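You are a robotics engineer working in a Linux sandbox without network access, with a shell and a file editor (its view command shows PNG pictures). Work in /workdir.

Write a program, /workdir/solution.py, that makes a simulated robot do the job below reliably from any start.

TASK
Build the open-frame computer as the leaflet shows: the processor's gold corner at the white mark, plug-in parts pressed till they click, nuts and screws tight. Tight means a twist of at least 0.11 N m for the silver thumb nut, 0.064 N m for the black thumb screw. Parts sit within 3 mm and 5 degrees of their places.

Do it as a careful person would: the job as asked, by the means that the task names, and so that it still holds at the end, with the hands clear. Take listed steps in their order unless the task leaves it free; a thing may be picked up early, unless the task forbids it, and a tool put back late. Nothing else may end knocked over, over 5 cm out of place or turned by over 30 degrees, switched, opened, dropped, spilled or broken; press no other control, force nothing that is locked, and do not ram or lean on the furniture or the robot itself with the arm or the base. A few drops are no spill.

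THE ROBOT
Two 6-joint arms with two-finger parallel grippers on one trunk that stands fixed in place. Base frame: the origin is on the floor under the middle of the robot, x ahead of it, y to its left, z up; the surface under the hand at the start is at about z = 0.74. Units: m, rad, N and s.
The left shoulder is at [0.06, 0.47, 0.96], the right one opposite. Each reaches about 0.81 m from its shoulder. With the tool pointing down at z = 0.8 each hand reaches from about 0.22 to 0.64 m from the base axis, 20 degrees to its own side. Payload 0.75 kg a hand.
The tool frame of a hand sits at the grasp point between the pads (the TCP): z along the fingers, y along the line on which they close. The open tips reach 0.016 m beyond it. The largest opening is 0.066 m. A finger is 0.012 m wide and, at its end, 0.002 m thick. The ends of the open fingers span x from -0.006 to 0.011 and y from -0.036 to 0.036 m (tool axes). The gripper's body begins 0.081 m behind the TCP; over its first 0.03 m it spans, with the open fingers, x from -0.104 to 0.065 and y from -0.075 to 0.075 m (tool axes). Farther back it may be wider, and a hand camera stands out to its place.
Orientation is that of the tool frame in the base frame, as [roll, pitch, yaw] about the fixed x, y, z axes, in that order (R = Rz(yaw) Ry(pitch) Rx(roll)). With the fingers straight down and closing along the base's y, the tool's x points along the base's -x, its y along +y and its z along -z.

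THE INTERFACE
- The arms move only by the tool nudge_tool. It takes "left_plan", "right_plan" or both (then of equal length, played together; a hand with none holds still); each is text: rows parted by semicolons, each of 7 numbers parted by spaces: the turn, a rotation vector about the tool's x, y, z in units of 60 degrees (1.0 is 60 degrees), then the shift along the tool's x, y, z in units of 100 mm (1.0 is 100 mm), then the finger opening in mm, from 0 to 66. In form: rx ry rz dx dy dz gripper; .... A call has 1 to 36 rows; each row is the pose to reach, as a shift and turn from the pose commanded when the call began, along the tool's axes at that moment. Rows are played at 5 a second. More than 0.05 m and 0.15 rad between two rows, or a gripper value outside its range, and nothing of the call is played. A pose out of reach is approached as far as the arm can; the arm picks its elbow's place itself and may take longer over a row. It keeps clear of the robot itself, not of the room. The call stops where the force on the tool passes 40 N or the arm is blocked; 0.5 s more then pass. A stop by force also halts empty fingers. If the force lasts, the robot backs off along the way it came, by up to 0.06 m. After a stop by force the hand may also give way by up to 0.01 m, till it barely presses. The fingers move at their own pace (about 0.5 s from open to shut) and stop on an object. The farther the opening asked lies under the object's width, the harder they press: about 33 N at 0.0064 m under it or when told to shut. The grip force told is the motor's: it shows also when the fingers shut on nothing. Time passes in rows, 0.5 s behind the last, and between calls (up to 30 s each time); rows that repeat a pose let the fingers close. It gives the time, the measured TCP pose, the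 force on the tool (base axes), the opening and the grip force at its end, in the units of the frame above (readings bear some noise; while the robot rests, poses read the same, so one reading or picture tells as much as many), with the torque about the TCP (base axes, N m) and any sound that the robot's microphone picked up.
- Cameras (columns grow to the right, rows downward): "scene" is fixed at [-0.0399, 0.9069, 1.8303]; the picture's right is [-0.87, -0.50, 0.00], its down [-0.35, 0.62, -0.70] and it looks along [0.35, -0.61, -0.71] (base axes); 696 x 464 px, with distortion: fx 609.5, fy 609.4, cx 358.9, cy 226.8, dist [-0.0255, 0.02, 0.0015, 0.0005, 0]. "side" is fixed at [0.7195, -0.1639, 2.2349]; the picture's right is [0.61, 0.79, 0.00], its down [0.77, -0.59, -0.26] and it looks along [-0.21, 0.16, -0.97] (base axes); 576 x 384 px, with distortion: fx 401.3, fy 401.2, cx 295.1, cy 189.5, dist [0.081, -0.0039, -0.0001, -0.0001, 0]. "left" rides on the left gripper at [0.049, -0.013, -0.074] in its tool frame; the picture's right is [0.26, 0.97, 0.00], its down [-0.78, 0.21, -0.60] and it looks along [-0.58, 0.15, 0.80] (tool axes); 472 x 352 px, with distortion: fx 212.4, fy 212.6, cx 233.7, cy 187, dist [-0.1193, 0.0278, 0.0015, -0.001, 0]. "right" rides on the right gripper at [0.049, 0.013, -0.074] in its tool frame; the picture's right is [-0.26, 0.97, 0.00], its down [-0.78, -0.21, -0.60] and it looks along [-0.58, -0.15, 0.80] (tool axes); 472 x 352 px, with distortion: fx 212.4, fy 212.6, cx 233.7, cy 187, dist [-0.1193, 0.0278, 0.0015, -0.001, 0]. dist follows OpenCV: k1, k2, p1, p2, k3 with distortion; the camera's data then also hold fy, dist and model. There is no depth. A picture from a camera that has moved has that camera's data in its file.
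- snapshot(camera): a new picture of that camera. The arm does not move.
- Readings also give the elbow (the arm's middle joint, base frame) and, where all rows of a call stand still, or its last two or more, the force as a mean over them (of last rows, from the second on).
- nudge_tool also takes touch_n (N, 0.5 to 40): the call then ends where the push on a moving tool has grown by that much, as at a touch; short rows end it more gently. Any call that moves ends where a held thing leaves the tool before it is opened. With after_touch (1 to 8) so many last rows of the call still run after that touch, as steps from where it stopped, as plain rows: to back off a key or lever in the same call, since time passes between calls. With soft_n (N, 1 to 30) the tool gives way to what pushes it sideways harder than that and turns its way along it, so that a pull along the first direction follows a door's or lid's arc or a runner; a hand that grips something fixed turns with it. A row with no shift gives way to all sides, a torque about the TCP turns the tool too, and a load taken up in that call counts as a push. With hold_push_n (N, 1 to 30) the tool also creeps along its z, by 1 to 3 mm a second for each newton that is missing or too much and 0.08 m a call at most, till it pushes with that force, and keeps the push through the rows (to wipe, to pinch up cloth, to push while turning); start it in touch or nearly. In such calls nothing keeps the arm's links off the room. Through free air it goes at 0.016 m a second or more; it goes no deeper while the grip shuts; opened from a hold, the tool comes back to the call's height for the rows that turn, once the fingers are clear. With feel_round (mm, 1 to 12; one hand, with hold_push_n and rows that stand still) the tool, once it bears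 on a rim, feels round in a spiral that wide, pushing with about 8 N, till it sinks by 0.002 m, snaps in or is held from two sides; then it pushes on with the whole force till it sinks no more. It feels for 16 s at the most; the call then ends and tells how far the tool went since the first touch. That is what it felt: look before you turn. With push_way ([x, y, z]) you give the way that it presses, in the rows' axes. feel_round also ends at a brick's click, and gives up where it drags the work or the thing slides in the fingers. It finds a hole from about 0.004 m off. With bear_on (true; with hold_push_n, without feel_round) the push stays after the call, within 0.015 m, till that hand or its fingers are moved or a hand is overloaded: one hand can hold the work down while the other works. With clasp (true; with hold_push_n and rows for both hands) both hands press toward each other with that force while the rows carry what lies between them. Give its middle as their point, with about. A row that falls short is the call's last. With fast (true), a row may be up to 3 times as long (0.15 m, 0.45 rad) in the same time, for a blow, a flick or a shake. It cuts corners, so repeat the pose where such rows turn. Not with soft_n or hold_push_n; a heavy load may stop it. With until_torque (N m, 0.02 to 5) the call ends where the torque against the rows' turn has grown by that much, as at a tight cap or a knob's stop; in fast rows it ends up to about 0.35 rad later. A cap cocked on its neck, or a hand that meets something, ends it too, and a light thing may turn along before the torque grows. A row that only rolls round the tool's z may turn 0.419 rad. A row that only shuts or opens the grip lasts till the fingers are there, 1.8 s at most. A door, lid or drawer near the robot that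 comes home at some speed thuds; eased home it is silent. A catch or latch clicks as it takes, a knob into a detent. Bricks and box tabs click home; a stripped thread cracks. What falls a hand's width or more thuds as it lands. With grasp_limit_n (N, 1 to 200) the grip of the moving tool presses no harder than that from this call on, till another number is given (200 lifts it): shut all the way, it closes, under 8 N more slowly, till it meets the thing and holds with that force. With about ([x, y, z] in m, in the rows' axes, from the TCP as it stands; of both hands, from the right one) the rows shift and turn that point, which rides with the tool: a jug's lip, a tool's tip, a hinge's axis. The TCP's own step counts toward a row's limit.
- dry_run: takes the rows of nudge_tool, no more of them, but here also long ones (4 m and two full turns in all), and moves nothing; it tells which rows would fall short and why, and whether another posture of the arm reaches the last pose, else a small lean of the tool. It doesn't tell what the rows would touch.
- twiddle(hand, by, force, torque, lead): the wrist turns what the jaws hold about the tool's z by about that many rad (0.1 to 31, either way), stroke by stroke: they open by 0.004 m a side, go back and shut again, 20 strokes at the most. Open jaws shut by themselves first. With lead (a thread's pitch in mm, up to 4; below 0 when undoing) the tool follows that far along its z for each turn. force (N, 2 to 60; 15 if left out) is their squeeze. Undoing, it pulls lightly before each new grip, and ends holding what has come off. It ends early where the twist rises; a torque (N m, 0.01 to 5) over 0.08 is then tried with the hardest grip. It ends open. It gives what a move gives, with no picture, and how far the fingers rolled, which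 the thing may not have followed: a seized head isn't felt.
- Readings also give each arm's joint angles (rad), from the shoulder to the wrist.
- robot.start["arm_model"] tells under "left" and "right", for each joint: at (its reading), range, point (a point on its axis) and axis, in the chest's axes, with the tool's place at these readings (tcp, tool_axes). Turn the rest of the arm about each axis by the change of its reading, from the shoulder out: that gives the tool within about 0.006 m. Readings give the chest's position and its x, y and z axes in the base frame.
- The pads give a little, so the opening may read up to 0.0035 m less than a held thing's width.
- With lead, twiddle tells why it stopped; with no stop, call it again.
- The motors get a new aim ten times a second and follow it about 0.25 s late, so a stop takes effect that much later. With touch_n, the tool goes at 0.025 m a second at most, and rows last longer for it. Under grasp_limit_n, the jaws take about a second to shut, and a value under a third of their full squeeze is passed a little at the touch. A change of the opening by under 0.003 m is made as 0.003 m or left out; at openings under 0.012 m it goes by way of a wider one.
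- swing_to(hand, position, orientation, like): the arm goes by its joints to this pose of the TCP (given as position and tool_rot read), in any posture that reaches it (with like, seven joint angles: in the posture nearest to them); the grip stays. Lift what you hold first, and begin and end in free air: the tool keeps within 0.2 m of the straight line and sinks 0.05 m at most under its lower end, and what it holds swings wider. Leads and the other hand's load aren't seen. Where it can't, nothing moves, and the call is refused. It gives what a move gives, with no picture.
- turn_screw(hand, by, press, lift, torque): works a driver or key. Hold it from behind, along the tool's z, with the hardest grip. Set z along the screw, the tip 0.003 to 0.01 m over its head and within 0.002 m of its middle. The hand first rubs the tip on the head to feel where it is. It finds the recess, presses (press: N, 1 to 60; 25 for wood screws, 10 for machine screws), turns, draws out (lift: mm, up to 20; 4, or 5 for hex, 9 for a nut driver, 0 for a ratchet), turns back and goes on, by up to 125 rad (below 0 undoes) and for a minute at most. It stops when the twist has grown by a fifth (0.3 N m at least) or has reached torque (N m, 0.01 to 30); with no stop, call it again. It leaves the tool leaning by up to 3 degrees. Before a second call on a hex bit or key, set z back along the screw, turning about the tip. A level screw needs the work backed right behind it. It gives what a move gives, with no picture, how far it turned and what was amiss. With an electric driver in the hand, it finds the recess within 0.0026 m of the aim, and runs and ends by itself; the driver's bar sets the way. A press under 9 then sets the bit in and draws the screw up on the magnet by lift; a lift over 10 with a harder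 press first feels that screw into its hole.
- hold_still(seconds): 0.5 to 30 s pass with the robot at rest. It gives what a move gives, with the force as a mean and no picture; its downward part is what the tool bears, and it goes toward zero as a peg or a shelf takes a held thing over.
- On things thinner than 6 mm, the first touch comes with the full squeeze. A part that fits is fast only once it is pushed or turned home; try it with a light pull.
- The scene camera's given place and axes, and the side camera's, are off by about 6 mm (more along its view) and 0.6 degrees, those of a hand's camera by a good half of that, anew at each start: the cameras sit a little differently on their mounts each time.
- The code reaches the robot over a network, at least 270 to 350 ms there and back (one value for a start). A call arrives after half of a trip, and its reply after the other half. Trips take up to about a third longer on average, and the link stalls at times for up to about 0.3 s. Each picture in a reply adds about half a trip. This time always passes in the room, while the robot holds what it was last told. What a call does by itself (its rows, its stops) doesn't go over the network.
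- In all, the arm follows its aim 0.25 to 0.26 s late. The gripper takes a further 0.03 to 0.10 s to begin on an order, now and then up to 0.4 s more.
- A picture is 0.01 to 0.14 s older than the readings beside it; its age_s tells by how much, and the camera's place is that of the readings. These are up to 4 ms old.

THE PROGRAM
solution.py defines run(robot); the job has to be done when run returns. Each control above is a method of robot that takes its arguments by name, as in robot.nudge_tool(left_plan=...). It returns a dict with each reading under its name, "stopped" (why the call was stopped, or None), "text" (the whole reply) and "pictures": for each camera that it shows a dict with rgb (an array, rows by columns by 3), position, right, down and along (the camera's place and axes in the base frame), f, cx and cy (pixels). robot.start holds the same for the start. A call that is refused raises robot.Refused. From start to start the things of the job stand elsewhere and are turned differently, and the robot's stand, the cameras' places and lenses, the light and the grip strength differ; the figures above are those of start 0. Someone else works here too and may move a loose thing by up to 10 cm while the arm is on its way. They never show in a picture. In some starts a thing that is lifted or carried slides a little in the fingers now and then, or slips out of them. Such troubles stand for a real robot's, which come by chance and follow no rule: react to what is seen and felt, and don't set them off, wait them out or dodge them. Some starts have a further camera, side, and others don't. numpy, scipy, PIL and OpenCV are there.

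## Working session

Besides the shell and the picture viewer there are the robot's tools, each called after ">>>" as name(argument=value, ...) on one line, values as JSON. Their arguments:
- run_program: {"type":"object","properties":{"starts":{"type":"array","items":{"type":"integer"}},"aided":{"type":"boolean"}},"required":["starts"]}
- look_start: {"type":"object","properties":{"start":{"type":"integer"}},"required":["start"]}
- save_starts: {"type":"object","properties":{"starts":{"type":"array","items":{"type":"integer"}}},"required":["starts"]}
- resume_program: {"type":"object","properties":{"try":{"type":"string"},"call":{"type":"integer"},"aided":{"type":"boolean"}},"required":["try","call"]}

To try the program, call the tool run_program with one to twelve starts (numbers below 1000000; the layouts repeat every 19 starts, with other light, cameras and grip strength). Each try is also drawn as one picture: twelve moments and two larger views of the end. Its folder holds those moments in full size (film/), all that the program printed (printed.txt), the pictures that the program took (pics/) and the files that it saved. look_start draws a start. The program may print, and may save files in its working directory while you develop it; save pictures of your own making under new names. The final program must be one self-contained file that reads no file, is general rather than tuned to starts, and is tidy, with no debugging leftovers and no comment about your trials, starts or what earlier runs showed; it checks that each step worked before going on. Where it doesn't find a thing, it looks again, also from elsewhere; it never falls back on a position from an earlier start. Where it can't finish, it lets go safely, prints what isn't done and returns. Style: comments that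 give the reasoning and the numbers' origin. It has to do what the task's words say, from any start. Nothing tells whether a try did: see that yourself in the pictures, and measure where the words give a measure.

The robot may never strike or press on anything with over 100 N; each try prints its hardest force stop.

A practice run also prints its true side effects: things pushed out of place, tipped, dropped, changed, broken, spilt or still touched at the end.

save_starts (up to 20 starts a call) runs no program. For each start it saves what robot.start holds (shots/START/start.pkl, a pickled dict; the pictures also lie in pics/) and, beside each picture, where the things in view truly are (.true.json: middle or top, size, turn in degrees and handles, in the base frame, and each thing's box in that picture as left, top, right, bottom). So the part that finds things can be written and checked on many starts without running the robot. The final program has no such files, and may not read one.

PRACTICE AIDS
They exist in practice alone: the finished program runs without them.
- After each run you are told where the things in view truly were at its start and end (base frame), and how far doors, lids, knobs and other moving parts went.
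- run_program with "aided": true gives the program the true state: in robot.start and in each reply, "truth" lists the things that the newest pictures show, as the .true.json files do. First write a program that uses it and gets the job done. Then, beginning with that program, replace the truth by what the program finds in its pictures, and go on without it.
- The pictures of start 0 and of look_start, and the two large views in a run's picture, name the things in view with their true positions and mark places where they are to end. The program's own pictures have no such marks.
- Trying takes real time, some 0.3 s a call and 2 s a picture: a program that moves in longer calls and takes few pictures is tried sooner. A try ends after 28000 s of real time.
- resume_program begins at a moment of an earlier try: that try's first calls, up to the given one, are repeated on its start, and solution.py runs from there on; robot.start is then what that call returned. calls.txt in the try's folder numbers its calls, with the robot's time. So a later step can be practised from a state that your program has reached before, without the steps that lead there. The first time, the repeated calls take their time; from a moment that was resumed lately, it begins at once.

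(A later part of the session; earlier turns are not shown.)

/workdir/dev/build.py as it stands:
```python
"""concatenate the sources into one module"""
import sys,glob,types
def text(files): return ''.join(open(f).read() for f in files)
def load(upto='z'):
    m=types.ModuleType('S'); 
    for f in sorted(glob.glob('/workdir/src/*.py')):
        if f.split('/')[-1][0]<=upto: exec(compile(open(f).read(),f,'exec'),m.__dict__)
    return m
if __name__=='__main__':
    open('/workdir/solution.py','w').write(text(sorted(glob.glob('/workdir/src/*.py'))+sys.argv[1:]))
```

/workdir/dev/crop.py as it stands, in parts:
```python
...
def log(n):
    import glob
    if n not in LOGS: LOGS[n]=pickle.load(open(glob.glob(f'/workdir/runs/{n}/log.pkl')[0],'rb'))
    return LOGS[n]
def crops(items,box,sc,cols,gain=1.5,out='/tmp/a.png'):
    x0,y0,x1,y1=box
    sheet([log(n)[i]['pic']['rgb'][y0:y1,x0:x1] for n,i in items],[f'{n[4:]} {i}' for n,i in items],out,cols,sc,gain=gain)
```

```bash
cd /workdir; cat dev/fitm.py dev/m/*.txt dev/crop.py dev/sheet.py dev/util.py
```

```text
import sys,re,time; sys.path.insert(0,'/workdir/dev')
from crop import log,save,sheet
import build,numpy as np,cv2,pickle
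S=build.load('d'); np.set_printoptions(precision=2,suppress=True,linewidth=170)
class PM:
    def __init__(s,name):
        s.name=name; t=open(f'/workdir/dev/m/{name}.txt').read()
        s.parts=re.split(r'~(-?\d+\.?\d*)',t); s.p=np.array([float(x) for x in s.parts[1::2]]); s.p0=s.p.copy(); s.shape=S.Shape(s.solids(s.p))
    def text(s,p,fmt='%r',sd=None):
        o=list(s.parts); o[1::2]=[fmt%float(x)+('?' if sd is not None and sd[i]>.5 else '') for i,x in enumerate(p)]; return ''.join(o)
    def solids(s,p,**kw):
        t=s.text(p); body,_,defs=t.partition('#'); env=dict(S.__dict__); env.update(W=66.); env.update(kw); exec(defs.strip(),env); return eval(body,env)
    def dverts(s,**kw):
        V=lambda p: np.vstack([a for a,_ in s.solids(p,**kw)])*1e-3
        v0=V(s.p); return np.stack([(V(s.p+np.eye(len(s.p))[i]*.01)-v0)/.01 for i in range(len(s.p))],-1)
    def store(s): open(f'/workdir/dev/m/{s.name}.txt','w').write(s.text(s.p,'~%.1f'))
def overlay(v,names=None,sc=2,gam=1.4,fits=None):
    im=(255*(v.rgb/255.)**(1/gam)).astype(np.uint8); im=cv2.resize(im,None,fx=sc,fy=sc,interpolation=cv2.INTER_CUBIC)
    for n in names or v.scene:
        e=S.Edges(v,n,v.scene[n][1],.5,3000)
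        if e.count==0: continue
        t,su=e.targets(np.zeros(e.count),1.)
        for p,ok in zip(e.pixels,su/e.weight):
            x,y=((p+.5)*sc-.5).round().astype(int); im[y:y+2,x:x+2]=(0,255,255) if ok>.25 else (255,0,255)
    return im
def around(v,name,im,sc,size):
    sh,T=v.scene[name]; c=(v.project(S.apply(T,sh.centre))[0]*sc).astype(int); h=size//2
    im=np.pad(im,((size,size),(size,size),(0,0))); c=np.clip(c,0,np.array(im.shape[1::-1])-2*size)+size
    return im[c[1]-h:c[1]+h,c[0]-h:c[0]+h]
def bundle(pm,views,name,rounds=(1,1,.7,.5,.5),sd=2.,cov=None,shape_kw=None,quiet=False):
    cov=S.spread(5,3) if cov is None else cov
    groups={}
    for i,v in enumerate(views): groups.setdefault(getattr(v,'group',i),[]).append(v)
    for step in rounds:
        n=len(pm.p); H=np.eye(n)/sd**2; g=(pm.p0-pm.p)/sd**2; back=[]; q=[]; dV=pm.dverts(); cache={}
        def shape(v):
            if not shape_kw: return pm.shape
            k=str(shape_kw(v))
            if k not in cache: cache[k]=S.Shape(pm.solids(pm.p,**shape_kw(v)))
            return cache[k]
        for G in groups.values():
            T=G[0].scene[name][1]; T0=getattr(G[0],'T0',T); A=np.linalg.inv(cov); b=-A@S.change(T0,T); B=np.zeros((6,n))
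            for v in G:
                sh=shape(v); v.scene[name]=(sh,T); e=S.Edges(v,name,T,step,1500)
                if e.count<8: continue
                t,w=e.targets(np.zeros(e.count),2.2*step); v.q=w.sum()/e.weight.sum(); q.append(v.q); w=w/1.6**2
                en=sh.edge_ends[e.index]; a=sh.edge_share[e.index][:,None,None]
                Js=np.einsum('nd,ndp->np',e.pull@T[:3,:3],dV[en[:,0]]*(1-a)+dV[en[:,1]]*a)
                A=A+(e.J.T*w)@e.J; B+=(e.J.T*w)@Js; b=b+(e.J.T*w)@t; H+=(Js.T*w)@Js; g+=(Js.T*w)@t
            Ai=np.linalg.inv(A); H-=B.T@Ai@B; g-=B.T@Ai@b; back.append((Ai,B,b))
        dp=np.linalg.solve(H,g); pm.p=pm.p+dp; pm.shape=S.Shape(pm.solids(pm.p)); cache={}
        for G,k in zip(groups.values(),back):
            T=S.changed(G[0].scene[name][1],k[0]@(k[2]-k[1]@dp))
            for v in G: v.scene[name]=(shape(v),T)
        print('s',step,'q %.3f'%np.mean(q),'dp %.2f'%np.abs(dp).max(),end=' | ')
    print()
    if not quiet: print(pm.text(pm.p,'%.1f',np.sqrt(np.diag(np.linalg.inv(H)))))
def XN(side):
    sg=-1 if side=='left' else 1
    return S.pose(S.Rotation.from_matrix(np.c_[[-.2553*sg,.9668,0],[-.776,-.2052*sg,-.5966],[-.577,-.152*sg,.8024]]).as_matrix(),[.0487,.0127*sg,-.0737])
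TABLE=S.Shape(S.box('wood',(210,950),(-800,800),(700,740)))
FING=PM('finger'); HS={}
def hand_shape(w):
    w=int(round(w*1000))
    if w not in HS: HS[w]=S.Shape(FING.solids(FING.p,W=w))
    return HS[w]
XC={}
def xcal(n,side):
    if (n,side) not in XC:
        cov=S.lever(-XN(side)[:3,3])@S.spread(3.,.3)@S.lever(-XN(side)[:3,3]).T; R=[]
        for l in [l for l in log(n) if l['side']==side and l['w']>.06][:6]:
            v=S.View(l['pic']); v.T=XN(side); v.scene={'hand':(hand_shape(l['w']),np.eye(4))}
            S.SHINY[0]=False; f=S.Fit(v,'hand',np.eye(4),cov); S.SHINY[0]=True; R.append(S.change(np.eye(4),f.T))
        XC[n,side]=S.inv(S.changed(np.eye(4),np.median(R,0)))@XN(side)
    return XC[n,side]
def mkview(n,i):
    l=log(n)[i]; v=S.View(l['pic']); v.T=l['T']@xcal(n,l['side']); v.l=l; v.id=(n,i)
    v.scene={'table':(TABLE,np.eye(4)),'hand':(hand_shape(l['w']),l['T'])}
    return v
def wide_fit(v,name,sh,T,cov,tries=6):
    v.scene[name]=(sh,T); best=None; rng=np.random.default_rng(0)
    for k in range(tries):
        T1=T if k==0 else S.changed(T,np.linalg.cholesky(cov)@rng.normal(size=6))
        f=S.Fit(v,name,T1,cov)
        if best is None or f.quality>best.quality: best=f
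    v.scene[name]=(sh,best.T); v.T0=T; v.q=best.quality; return best
def camcov(v,T,s=4,a=2.5):
    A=S.lever(T[:3,3]-v.l['T'][:3,3]); return A@S.spread(s,a)@A.T
mirrored(placed([(np.array([(-1.1, 0, 16), (9.3, 0, 16), (-1.1, 0.2, 16), (9.3, 0.2, 16), (-22.9, 6, -45), (26.5, 6, -45), (20.6, 28.7, -45), (-19, 28.7, -45)]), 'hand')]
 + rod('hand', (16.7, -51.4), 11.5, (6.1, 24.7), axis=1) + box('hand', (-23, 22), (6.5, 25), (-72, -45)), (0, W / 2, 0)), 1)
#
(box('metal', (~-78.9, ~183.0), (~-139.8, ~184.4), (0, ~8.8))
 + box('board', (~-69.2, ~173.0), (~-101.4, ~141.5), (~10.4, ZB))
 + box('grey', ~23.5, ~23.5, (ZB, ZS)) + box('gold', ~17.8, ~17.9, (ZS, ZS + 0.2))
 + mirrored(box('white', (GI, GO), (GE, GO), (ZS, ZG)) + box('white', (GE, GI), (GI, GO), (ZS, ZG)), 0, 1)
 + mirrored(rod('metal', (0, SY), ~5.4, (ZB, ~23.6)) + rod('metal', (0, SY), ~1.9, (23, ~36.7), sides=12), 1)
 + prism('white', [(-39, 39), (~-21.1, 39), (-39, ~21.1)], (ZB, ZB + 0.2))
 + placed(rod('white', (~-43.9, ~30.0), ~2.8, (ZB, ~23.8), sides=12) + box('grey', (~-62.7, ~-52.7), (~25.0, ~35.1), (ZB, ~23.8)), *[(0, -CP * k, 0) for k in range(7)])
 + placed(box('blue', ~11.1, ~39.6, (ZB, ~21.3)) + mirrored(box('black', MO, (MI, ~43.3), (ZB, MZ)) + mirrored(box('black', (~11.2, MO), (~30.0, MI), (ZB, MZ)), 0), 1), (~52.9, 0, 0))
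 + placed(mirrored(box('white', (PI, PO), PL, (ZB, PZ)), 0) + mirrored(box('white', PI, (PL - PE, PL), (ZB, PZ)), 1) + box('grey', PI, PL - PE, (ZB, ZB + 2)), (90, ~-8.0, 0))
 + placed(mirrored(box('white', (PI, PO), PS, (ZB, PZ)), 0) + mirrored(box('white', PI, (PS - PE, PS), (ZB, PZ)), 1) + box('grey', PI, PS - PE, (ZB, ZB + 2)), (~152.9, ~-39.8, 0))
 + placed(mirrored(box('white', ~69.8, (DI, ~4.5), (ZB, ~24.7)), 1) + box('grey', 68, DI, (ZB, ZB + 2)) + mirrored(box('white', (~67.2, ~69.8), ~1.2, (ZB, ~33.9)), 0), (DX, ~92.2, 0), (DX, ~118.2, 0))
 + box('metal', (~114.6, ~155.1), (~85.2, ~125.2), (ZB, ~23.3))
 + box('metal', (~-62.0, ~44.9), (~-102.7, ~-81.6), (ZB, ~45.6))
 + placed(mirrored(box('black', KL, (KI, KO), (9, KZ)), 1) + mirrored(box('black', (KL - 3.5, KL), KI, (9, KZ)), 0), (~115.0, ~166.1, 0))
 + box('metal', (~67.0, ~182.9), (~-128.5, ~-106.7), (~111.3, 123)) + placed(box('metal', ~5.7, ~6.5, (9, 111.3)), (~74.0, RY, 0), (~176.8, RY, 0))
 + placed(rod('black', (0, ~-116.6), ~2.0, (123, 123.1), sides=12), (~97.9, 0, 0), (~160.3, 0, 0))
 + placed(rod('white', (0, 0), ~3.4, (ZB, ~19.2), sides=12), (~-62.7, ~-69.9, 0), (~70.0, ~-69.7, 0), (~166.7, ~-69.7, 0), (~69.6, ~135.1, 0), (~-62.9, ~134.9, 0), (~166.7, ~135.4, 0)))
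#ZB=~18.7;ZS=~21.2;GI=~20.7;GO=~23.6;GE=~11.7;ZG=~24.0;SY=44;CP=13;MI=~41.2;MO=~14.4;MZ=~24.7;PI=~2.8;PO=~4.3;PL=~48.0;PS=~16.1;PE=~0.0;PZ=~25.8;DI=~2.0;DX=~5.0;KL=~39.9;KI=~4.7;KO=~8.4;KZ=~29.4;RY=~-117.6
import sys; sys.path.insert(0,'/workdir/dev')
from util import *
LOGS={}
def log(n):
    import glob
    if n not in LOGS: LOGS[n]=pickle.load(open(glob.glob(f'/workdir/runs/{n}/log.pkl')[0],'rb'))
    return LOGS[n]
def crops(items,box,sc,cols,gain=1.5,out='/tmp/a.png'):
    x0,y0,x1,y1=box
    sheet([log(n)[i]['pic']['rgb'][y0:y1,x0:x1] for n,i in items],[f'{n[4:]} {i}' for n,i in items],out,cols,sc,gain=gain)
import pickle,sys,numpy as np,cv2
def sheet(ims,labels,out,cols=2,sc=2,rot=True,gain=1.0):
    h,w=ims[0].shape[:2]; rows=(len(ims)+cols-1)//cols
    M=np.zeros((int(h*sc)*rows,int(w*sc)*cols,3),np.uint8)
    for j,(im,l) in enumerate(zip(ims,labels)):
        if gain!=1: im=(255*(im/255.)**(1/gain)).astype(np.uint8)
        im=cv2.resize(im,(int(w*sc),int(h*sc)),interpolation=cv2.INTER_CUBIC)
        if rot: im=np.ascontiguousarray(im[::-1,::-1])
        cv2.putText(im,str(l),(4,16),0,.55,(255,255,0),1)
        M[(j//cols)*int(h*sc):(j//cols+1)*int(h*sc),(j%cols)*int(w*sc):(j%cols+1)*int(w*sc)]=im
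    cv2.imwrite(out,M[...,::-1])
if __name__=='__main__':
    L=pickle.load(open(sys.argv[1],'rb')); idx=[int(a) for a in sys.argv[4:]]
    sheet([L[i]['pic']['rgb'] for i in idx],[f"{i} {L[i]['tag']}" for i in idx],'/tmp/a.png',int(sys.argv[2]),float(sys.argv[3]),gain=1.3)
import sys,pickle,numpy as np,cv2
sys.path.insert(0,'/workdir/dev')
from kin import *
from sheet import sheet
np.set_printoptions(precision=3,suppress=True,linewidth=170)
def cam_pose(p): return pose(Rot.from_matrix(np.c_[p['right'], p['down'], p['along']]).as_matrix(), p['position'])
def proj(pic,Tc,P):
    X=(np.asarray(P,float)-Tc[:3,3])@Tc[:3,:3]
    z=np.maximum(X[...,2],1e-6); x=X[...,0]/z;y=X[...,1]/z
    k1,k2,p1,p2,k3=pic['dist']; r2=np.minimum(x*x+y*y,4); d=1+k1*r2+k2*r2*r2
    return np.stack([pic['f']*(x*d+2*p1*x*y+p2*(r2+2*x*x))+pic['cx'],pic['fy']*(y*d+p1*(r2+2*y*y)+2*p2*x*y)+pic['cy']],-1)
def ortho(pic,Tc,O,U,V,ur,vr,sc,grid=10,gam=1.3):
    """plane through O (m); U to the right, V up; ranges in mm; sc px/mm"""
    u=np.arange(ur[0],ur[1],1/sc); v=np.arange(vr[1],vr[0],-1/sc)
    P=np.array(O)+(u[None,:,None]*np.array(U)+v[:,None,None]*np.array(V))/1000
    m=proj(pic,Tc,P).astype(np.float32)
    im=cv2.remap(pic['rgb'],m[...,0],m[...,1],cv2.INTER_CUBIC)
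    im=(255*(im/255.)**(1/gam)).astype(np.uint8)
    for a in range(int(np.ceil(ur[0]/grid)*grid),int(ur[1]),grid):
        for b in range(int(np.ceil(vr[0]/grid)*grid),int(vr[1]),grid):
            x=int((a-ur[0])*sc);y=int((vr[1]-b)*sc); cv2.circle(im,(x,y),1,(255,0,255) if (a%(5*grid) or b%(5*grid)) else (0,255,255),-1)
        if a%(2*grid)==0: cv2.putText(im,str(a),(int((a-ur[0])*sc)-10,12),0,.4,(255,255,0),1)
    for b in range(int(np.ceil(vr[0]/grid)*grid),int(vr[1]),grid):
        if b%(2*grid)==0: cv2.putText(im,str(b),(0,int((vr[1]-b)*sc)+4),0,.4,(255,255,0),1)
    return im
def save(im,n='/tmp/a.png'): cv2.imwrite(n,im[...,::-1])
```

View /workdir/start0/pics/000_scene.png

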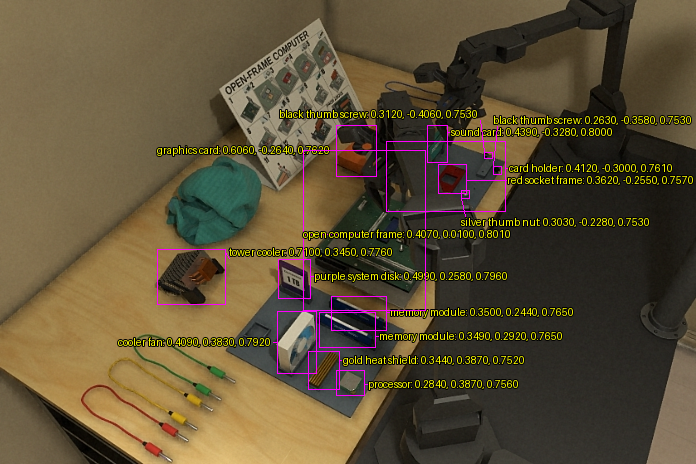

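```bash
cd /workdir; export OMP_NUM_THREADS=1; python3 - <<'E'
import pickle,numpy as np,cv2
ims=[]
for s in (0,10):
    d=pickle.load(open(f'shots/{s}/start.pkl','rb'))
    a=d['pictures']['scene']['rgb'];b=d['pictures']['side']['rgb']
    b=cv2.resize(b,(696,464),interpolation=cv2.INTER_CUBIC)
    ims.append(np.hstack([a,b]))
cv2.imwrite('/tmp/a.png',np.vstack(ims)[...,::-1])
print(d.keys()); print({k:v for k,v in d['pictures']['left'].items() if k!='rgb'})
E
cat show_true.py; python3 -c "
import json;d=json.load(open('/workdir/shots/10/pics/000_side.true.json'));print(json.dumps(d)[:3500])"
```

```text
dict_keys(['stopped', 'text', 't', 'left_position', 'left_tool_rot', 'left_contact_force', 'left_wrist_torque', 'left_width', 'left_grasp_force', 'left_joint angles', 'left_elbow', 'right_position', 'right_tool_rot', 'right_contact_force', 'right_wrist_torque', 'right_width', 'right_grasp_force', 'right_joint angles', 'right_elbow', 'chest position', 'chest axes', 'pictures', 'arm_model'])
{'position': array([0.2973, 0.0634, 1.0829]), 'right': array([-0.2512,  0.9677,  0.0203]), 'down': array([0.7828, 0.1907, 0.5923]), 'along': array([ 0.5693,  0.1647, -0.8054]), 'f': 212.4, 'cx': 233.7, 'cy': 187.0, 'fy': 212.6, 'dist': array([-0.1193,  0.0278,  0.0015, -0.001 ,  0.    ]), 'model': 'radial', 'age_s': 0.082}
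import json,glob,sys,collections
by=collections.defaultdict(list)
for s in range(19):
    things={}
    for f in sorted(glob.glob(f'shots/{s}/pics/*.true.json')):
        for t in json.load(open(f))['things']:
            things[(t['name'],tuple(t['centre']))]=t
    for k in sorted(things):
        by[k[0]].append((s,things[k]))
for n in sys.argv[1:]:
    print('==',n)
    for s,t in by[n]:
        print(s,*t['centre'],int(t['yaw']),t['tilt'],{a:b for a,b in t.items() if a not in('box','centre','yaw','tilt','size','name','foot_top_z')} or '')
print(list(by))
{"time_s": 0.0, "things": [{"name": "processor", "centre": [0.297, 0.375, 0.756], "size": [0.04, 0.04, 0.005], "yaw": -90.0, "tilt": 0, "foot_top_z": [0.754, 0.759], "box": [179, 329, 200, 348]}, {"name": "red socket frame", "centre": [0.362, -0.255, 0.757], "size": [0.11, 0.054, 0.006], "yaw": -90.0, "tilt": 0, "foot_top_z": [0.754, 0.76], "box": [389, 181, 432, 211]}, {"name": "cooler fan", "centre": [0.6, 0.421, 0.786], "size": [0.092, 0.025, 0.092], "yaw": 121.0, "tilt": 0, "foot_top_z": [0.74, 0.832], "box": [93, 206, 141, 254]}, {"name": "silver thumb nut", "centre": [0.309, -0.215, 0.753], "size": [0.018, 0.017, 0.014], "yaw": -172.0, "tilt": 0, "foot_top_z": [0.746, 0.76], "box": [407, 213, 416, 222]}, {"name": "silver thumb nut", "centre": [0.25, -0.281, 0.749], "size": [0.018, 0.017, 0.014], "yaw": -86.0, "tilt": 90, "foot_top_z": [0.736, 0.761], "box": [444, 223, 453, 231]}, {"name": "gold heat shield", "centre": [0.357, 0.375, 0.752], "size": [0.08, 0.022, 0.013], "yaw": -90.0, "tilt": 0, "foot_top_z": [0.746, 0.759], "box": [161, 304, 200, 331]}, {"name": "memory module", "centre": [0.362, 0.28, 0.765], "size": [0.007, 0.133, 0.039], "yaw": -90.0, "tilt": 0, "foot_top_z": [0.746, 0.785], "box": [204, 267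, 228, 317]}, {"name": "memory module", "centre": [0.362, 0.232, 0.765], "size": [0.007, 0.133, 0.039], "yaw": -90.0, "tilt": 0, "foot_top_z": [0.746, 0.785], "box": [223, 257, 241, 292]}, {"name": "tower cooler", "centre": [0.512, 0.37, 0.807], "size": [0.099, 0.073, 0.122], "yaw": -90.0, "tilt": 0, "foot_top_z": [0.746, 0.868], "box": [115, 220, 180, 278]}, {"name": "sound card", "centre": [0.439, -0.328, 0.8], "size": [0.136, 0.021, 0.106], "yaw": -90.0, "tilt": 0, "foot_top_z": [0.747, 0.853], "box": [399, 158, 414, 166]}, {"name": "graphics card", "centre": [0.517, -0.299, 0.8], "size": [0.193, 0.037, 0.106], "yaw": -90.0, "tilt": 0, "foot_top_z": [0.747, 0.853], "box": [361, 99, 442, 156]}, {"name": "black thumb screw", "centre": [0.297, -0.33, 0.759], "size": [0.014, 0.014, 0.023], "yaw": -90.0, "tilt": 0, "foot_top_z": [0.748, 0.771], "box": [453, 196, 459, 203]}, {"name": "black thumb screw", "centre": [0.27, -0.363, 0.753], "size": [0.014, 0.014, 0.023], "yaw": 65.0, "tilt": 90, "foot_top_z": [0.745, 0.761], "box": [469, 200, 476, 210]}, {"name": "purple system disk", "centre": [0.512, 0.245, 0.796], "size": [0.007, 0.07, 0.1], "yaw": -90.0, "tilt": 0, "foot_top_z": [0.746, 0.846], "box": [191, 207, 213, 245]}, {"name": "open computer frame", "centre": [0.407, 0.01, 0.801], "size": [0.325, 0.264, 0.123], "yaw": -90.0, "tilt": 0, "foot_top_z": [0.74, 0.863], "box": [228, 136, 397, 307]}, {"name": "card holder", "centre": [0.412, -0.3, 0.761], "size": [0.23, 0.3, 0.042], "yaw": -90.0, "tilt": 0, "foot_top_z": [0.74, 0.782], "box": [349, 116, 490, 241]}]}
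```

View /tmp/a.png

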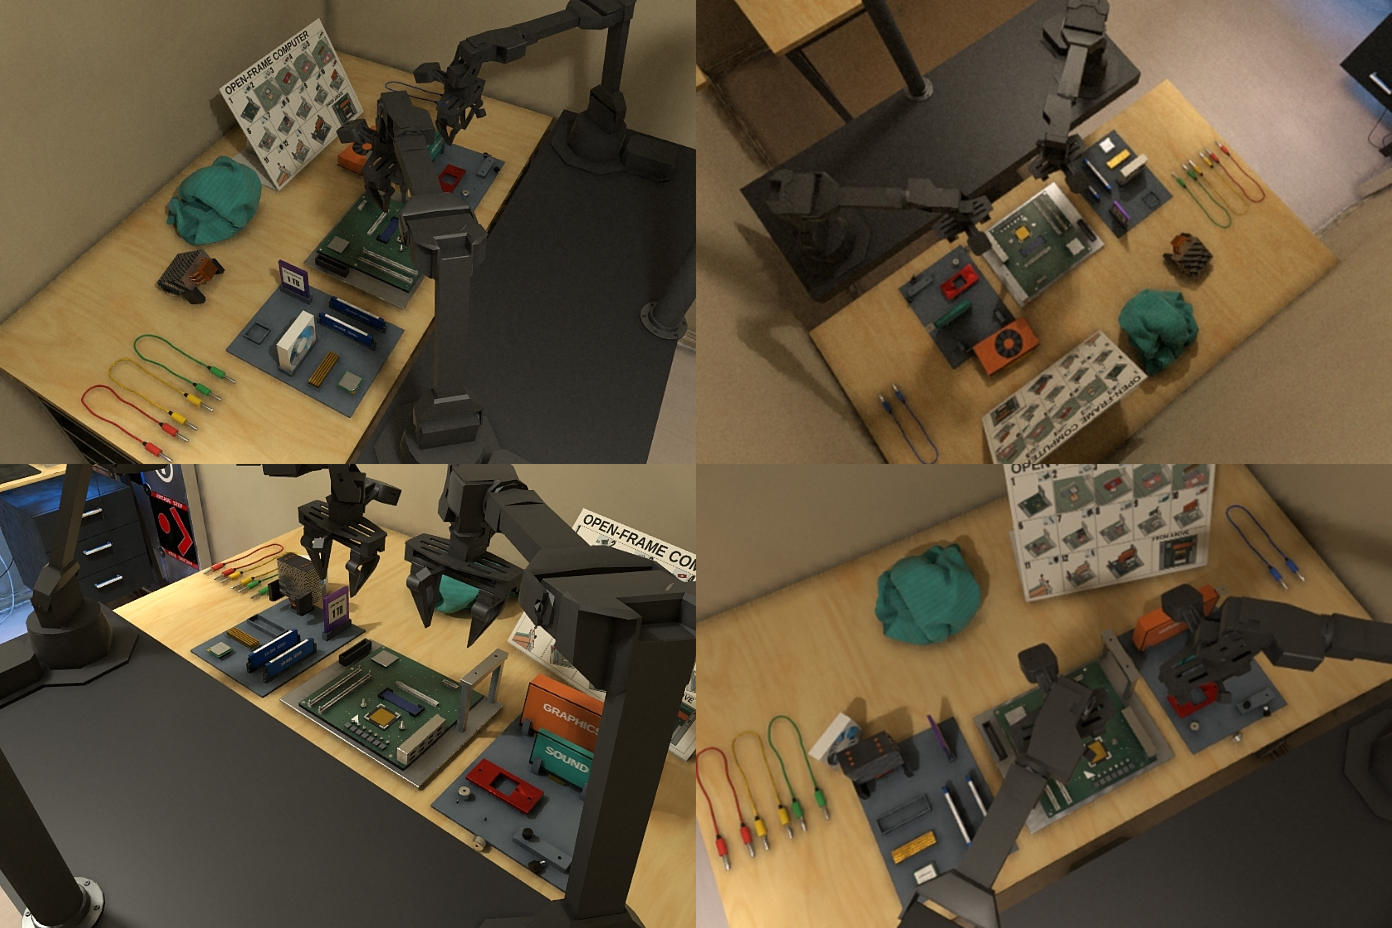

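```bash
cd /workdir; export OMP_NUM_THREADS=1; python3 - <<'E'
import sys; sys.path.insert(0,'dev')
from crop import *
for n in ('004_start10','005_start4','005_start13','005_start9'):
    print(n,[(i,l['tag'],l['side'][0]) for i,l in enumerate(log(n))])
crops([('004_start10',i) for i in (24,25,26,27)]+[('005_start4',i) for i in (41,42)],(0,0,472,352),1.5,2)
E
```

```text
004_start10 [(0, 'frame', 'r'), (1, 'frame', 'r'), (2, 'frame', 'r'), (3, 'frame', 'r'), (4, 'frame', 'r'), (5, 'socket', 'r'), (6, 'socket', 'r'), (7, 'socket', 'r'), (8, 'socket', 'r'), (9, 'socket', 'r'), (10, 'bracket', 'r'), (11, 'bracket', 'r'), (12, 'bracket', 'r'), (13, 'bracket', 'r'), (14, 'cards', 'r'), (15, 'cards', 'r'), (16, 'cards', 'r'), (17, 'cards', 'r'), (18, 'cards', 'r'), (19, 'cards', 'r'), (20, 'cards', 'r'), (21, 'red', 'r'), (22, 'red', 'r'), (23, 'red', 'r'), (24, 'ltray', 'l'), (25, 'ltray', 'l'), (26, 'ltray', 'l'), (27, 'ltray', 'l'), (28, 'cooler', 'l'), (29, 'cooler', 'l'), (30, 'cooler', 'l'), (31, 'cooler', 'l'), (32, 'cooler', 'l'), (33, 'disk', 'l'), (34, 'disk', 'l'), (35, 'disk', 'l'), (36, 'ram', 'l'), (37, 'ram', 'l'), (38, 'ram', 'l'), (39, 'ram', 'l'), (40, 'ram', 'l'), (41, 'frameL', 'l'), (42, 'dimm', 'l'), (43, 'pcie', 'l'), (44, 'pcie', 'l'), (45, 'pcie', 'l')]
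005_start4 [(0, 'fingers', 'l'), (1, 'fingers', 'r'), (2, 'fingers', 'l'), (3, 'fingers', 'r'), (4, 'fingers', 'l'), (5, 'fingers', 'r'), (6, 'fingers', 'l'), (7, 'fingers', 'r'), (8, 'nut', 'r'), (9, 'nut', 'r'), (10, 'nut', 'r'), (11, 'nut', 'r'), (12, 'nut', 'r'), (13, 'nut', 'r'), (14, 'nut', 'r'), (15, 'nut', 'r'), (16, 'screw', 'r'), (17, 'screw', 'r'), (18, 'screw', 'r'), (19, 'screw', 'r'), (20, 'screw', 'r'), (21, 'screw', 'r'), (22, 'screw', 'r'), (23, 'screw', 'r'), (24, 'gpu', 'r'), (25, 'gpu', 'r'), (26, 'gpu', 'r'), (27, 'gpu', 'r'), (28, 'gpu', 'r'), (29, 'cooler', 'l'), (30, 'cooler', 'l'), (31, 'cooler', 'l'), (32, 'cooler', 'l'), (33, 'cooler', 'l'), (34, 'cooler', 'l'), (35, 'cooler', 'l'), (36, 'fan', 'l'), (37, 'fan', 'l'), (38, 'fan', 'l'), (39, 'fan', 'l'), (40, 'fan', 'l'), (41, 'cpu', 'l'), (42, 'cpu', 'l'), (43, 'cpu', 'l'), (44, 'cpu', 'l'), (45, 'cpu', 'l')]
005_start13 [(0, 'fingers', 'l'), (1, 'fingers', 'r'), (2, 'fingers', 'l'), (3, 'fingers', 'r'), (4, 'fingers', 'l'), (5, 'fingers', 'r'), (6, 'fingers', 'l'), (7, 'fingers', 'r'), (8, 'nut', 'r'), (9, 'nut', 'r'), (10, 'nut', 'r'), (11, 'nut', 'r'), (12, 'nut', 'r'), (13, 'nut', 'r'), (14, 'nut', 'r'), (15, 'nut', 'r'), (16, 'screw', 'r'), (17, 'screw', 'r'), (18, 'screw', 'r'), (19, 'screw', 'r'), (20, 'screw', 'r'), (21, 'screw', 'r'), (22, 'screw', 'r'), (23, 'screw', 'r'), (24, 'gpu', 'r'), (25, 'gpu', 'r'), (26, 'gpu', 'r'), (27, 'gpu', 'r'), (28, 'gpu', 'r'), (29, 'cooler', 'l'), (30, 'cooler', 'l'), (31, 'cooler', 'l'), (32, 'cooler', 'l'), (33, 'cooler', 'l'), (34, 'cooler', 'l'), (35, 'fan', 'l'), (36, 'fan', 'l'), (37, 'fan', 'l'), (38, 'fan', 'l'), (39, 'fan', 'l'), (40, 'cpu', 'l'), (41, 'cpu', 'l'), (42, 'cpu', 'l'), (43, 'cpu', 'l'), (44, 'cpu', 'l')]
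005_start9 [(0, 'fingers', 'l'), (1, 'fingers', 'r'), (2, 'fingers', 'l'), (3, 'fingers', 'r'), (4, 'fingers', 'l'), (5, 'fingers', 'r'), (6, 'fingers', 'l'), (7, 'fingers', 'r'), (8, 'nut', 'r'), (9, 'nut', 'r'), (10, 'nut', 'r'), (11, 'nut', 'r'), (12, 'nut', 'r'), (13, 'nut', 'r'), (14, 'nut', 'r'), (15, 'nut', 'r'), (16, 'screw', 'r'), (17, 'screw', 'r'), (18, 'screw', 'r'), (19, 'screw', 'r'), (20, 'screw', 'r'), (21, 'screw', 'r'), (22, 'screw', 'r'), (23, 'screw', 'r'), (24, 'gpu', 'r'), (25, 'gpu', 'r'), (26, 'gpu', 'r'), (27, 'gpu', 'r'), (28, 'gpu', 'r'), (29, 'gpu', 'r'), (30, 'cooler', 'l'), (31, 'cooler', 'l'), (32, 'cooler', 'l'), (33, 'cooler', 'l'), (34, 'cooler', 'l'), (35, 'cooler', 'l'), (36, 'fan', 'l'), (37, 'fan', 'l'), (38, 'fan', 'l'), (39, 'fan', 'l'), (40, 'fan', 'l'), (41, 'cpu', 'l'), (42, 'cpu', 'l'), (43, 'cpu', 'l'), (44, 'cpu', 'l'), (45, 'cpu', 'l')]
```

View /tmp/a.png

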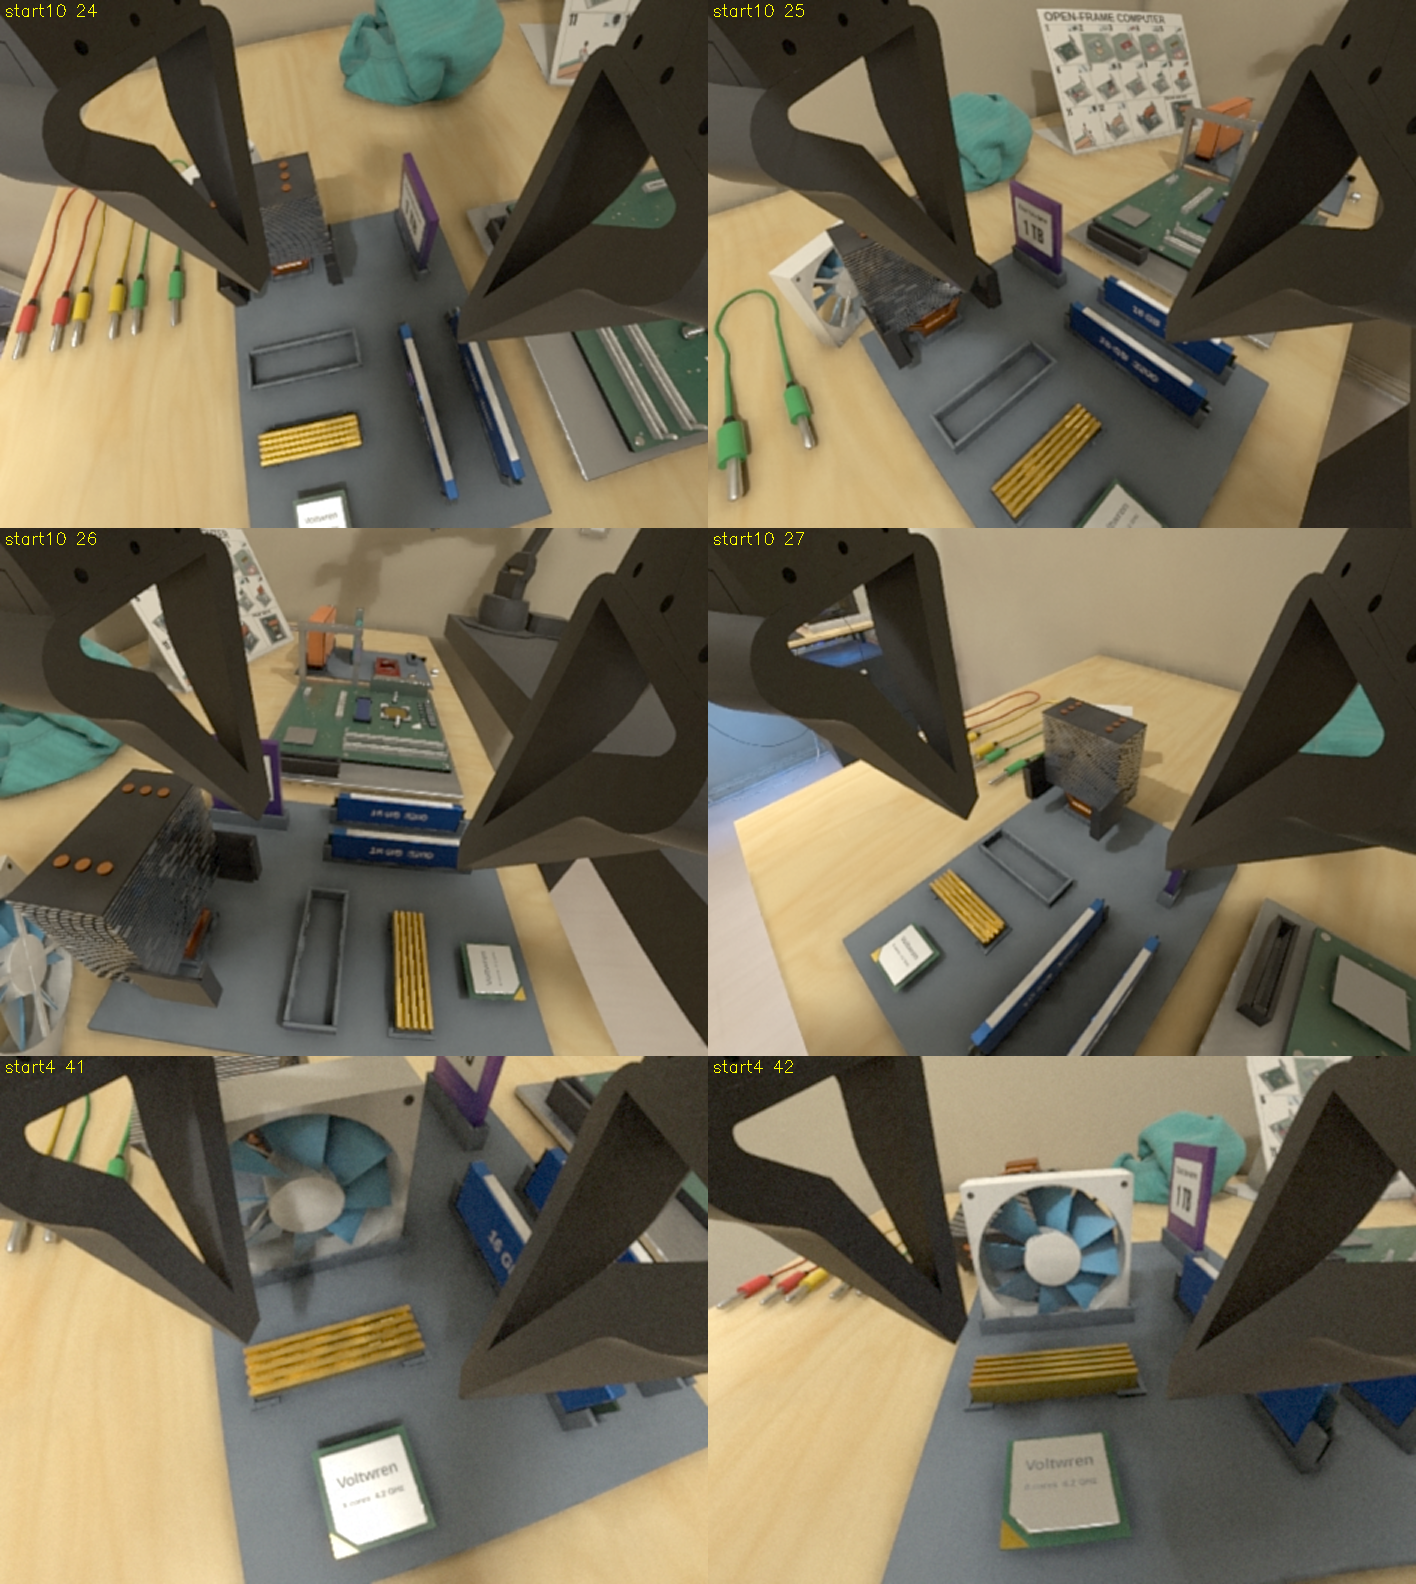

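```bash
cd /workdir; export OMP_NUM_THREADS=1; python3 - <<'E'
import sys; sys.path.insert(0,'dev')
from crop import *
crops([('004_start10',i) for i in (28,29,30,31,32,33,34,35,36,37,38,39)],(0,0,472,352),1.1,3)
E
```

```text
(no output)
```

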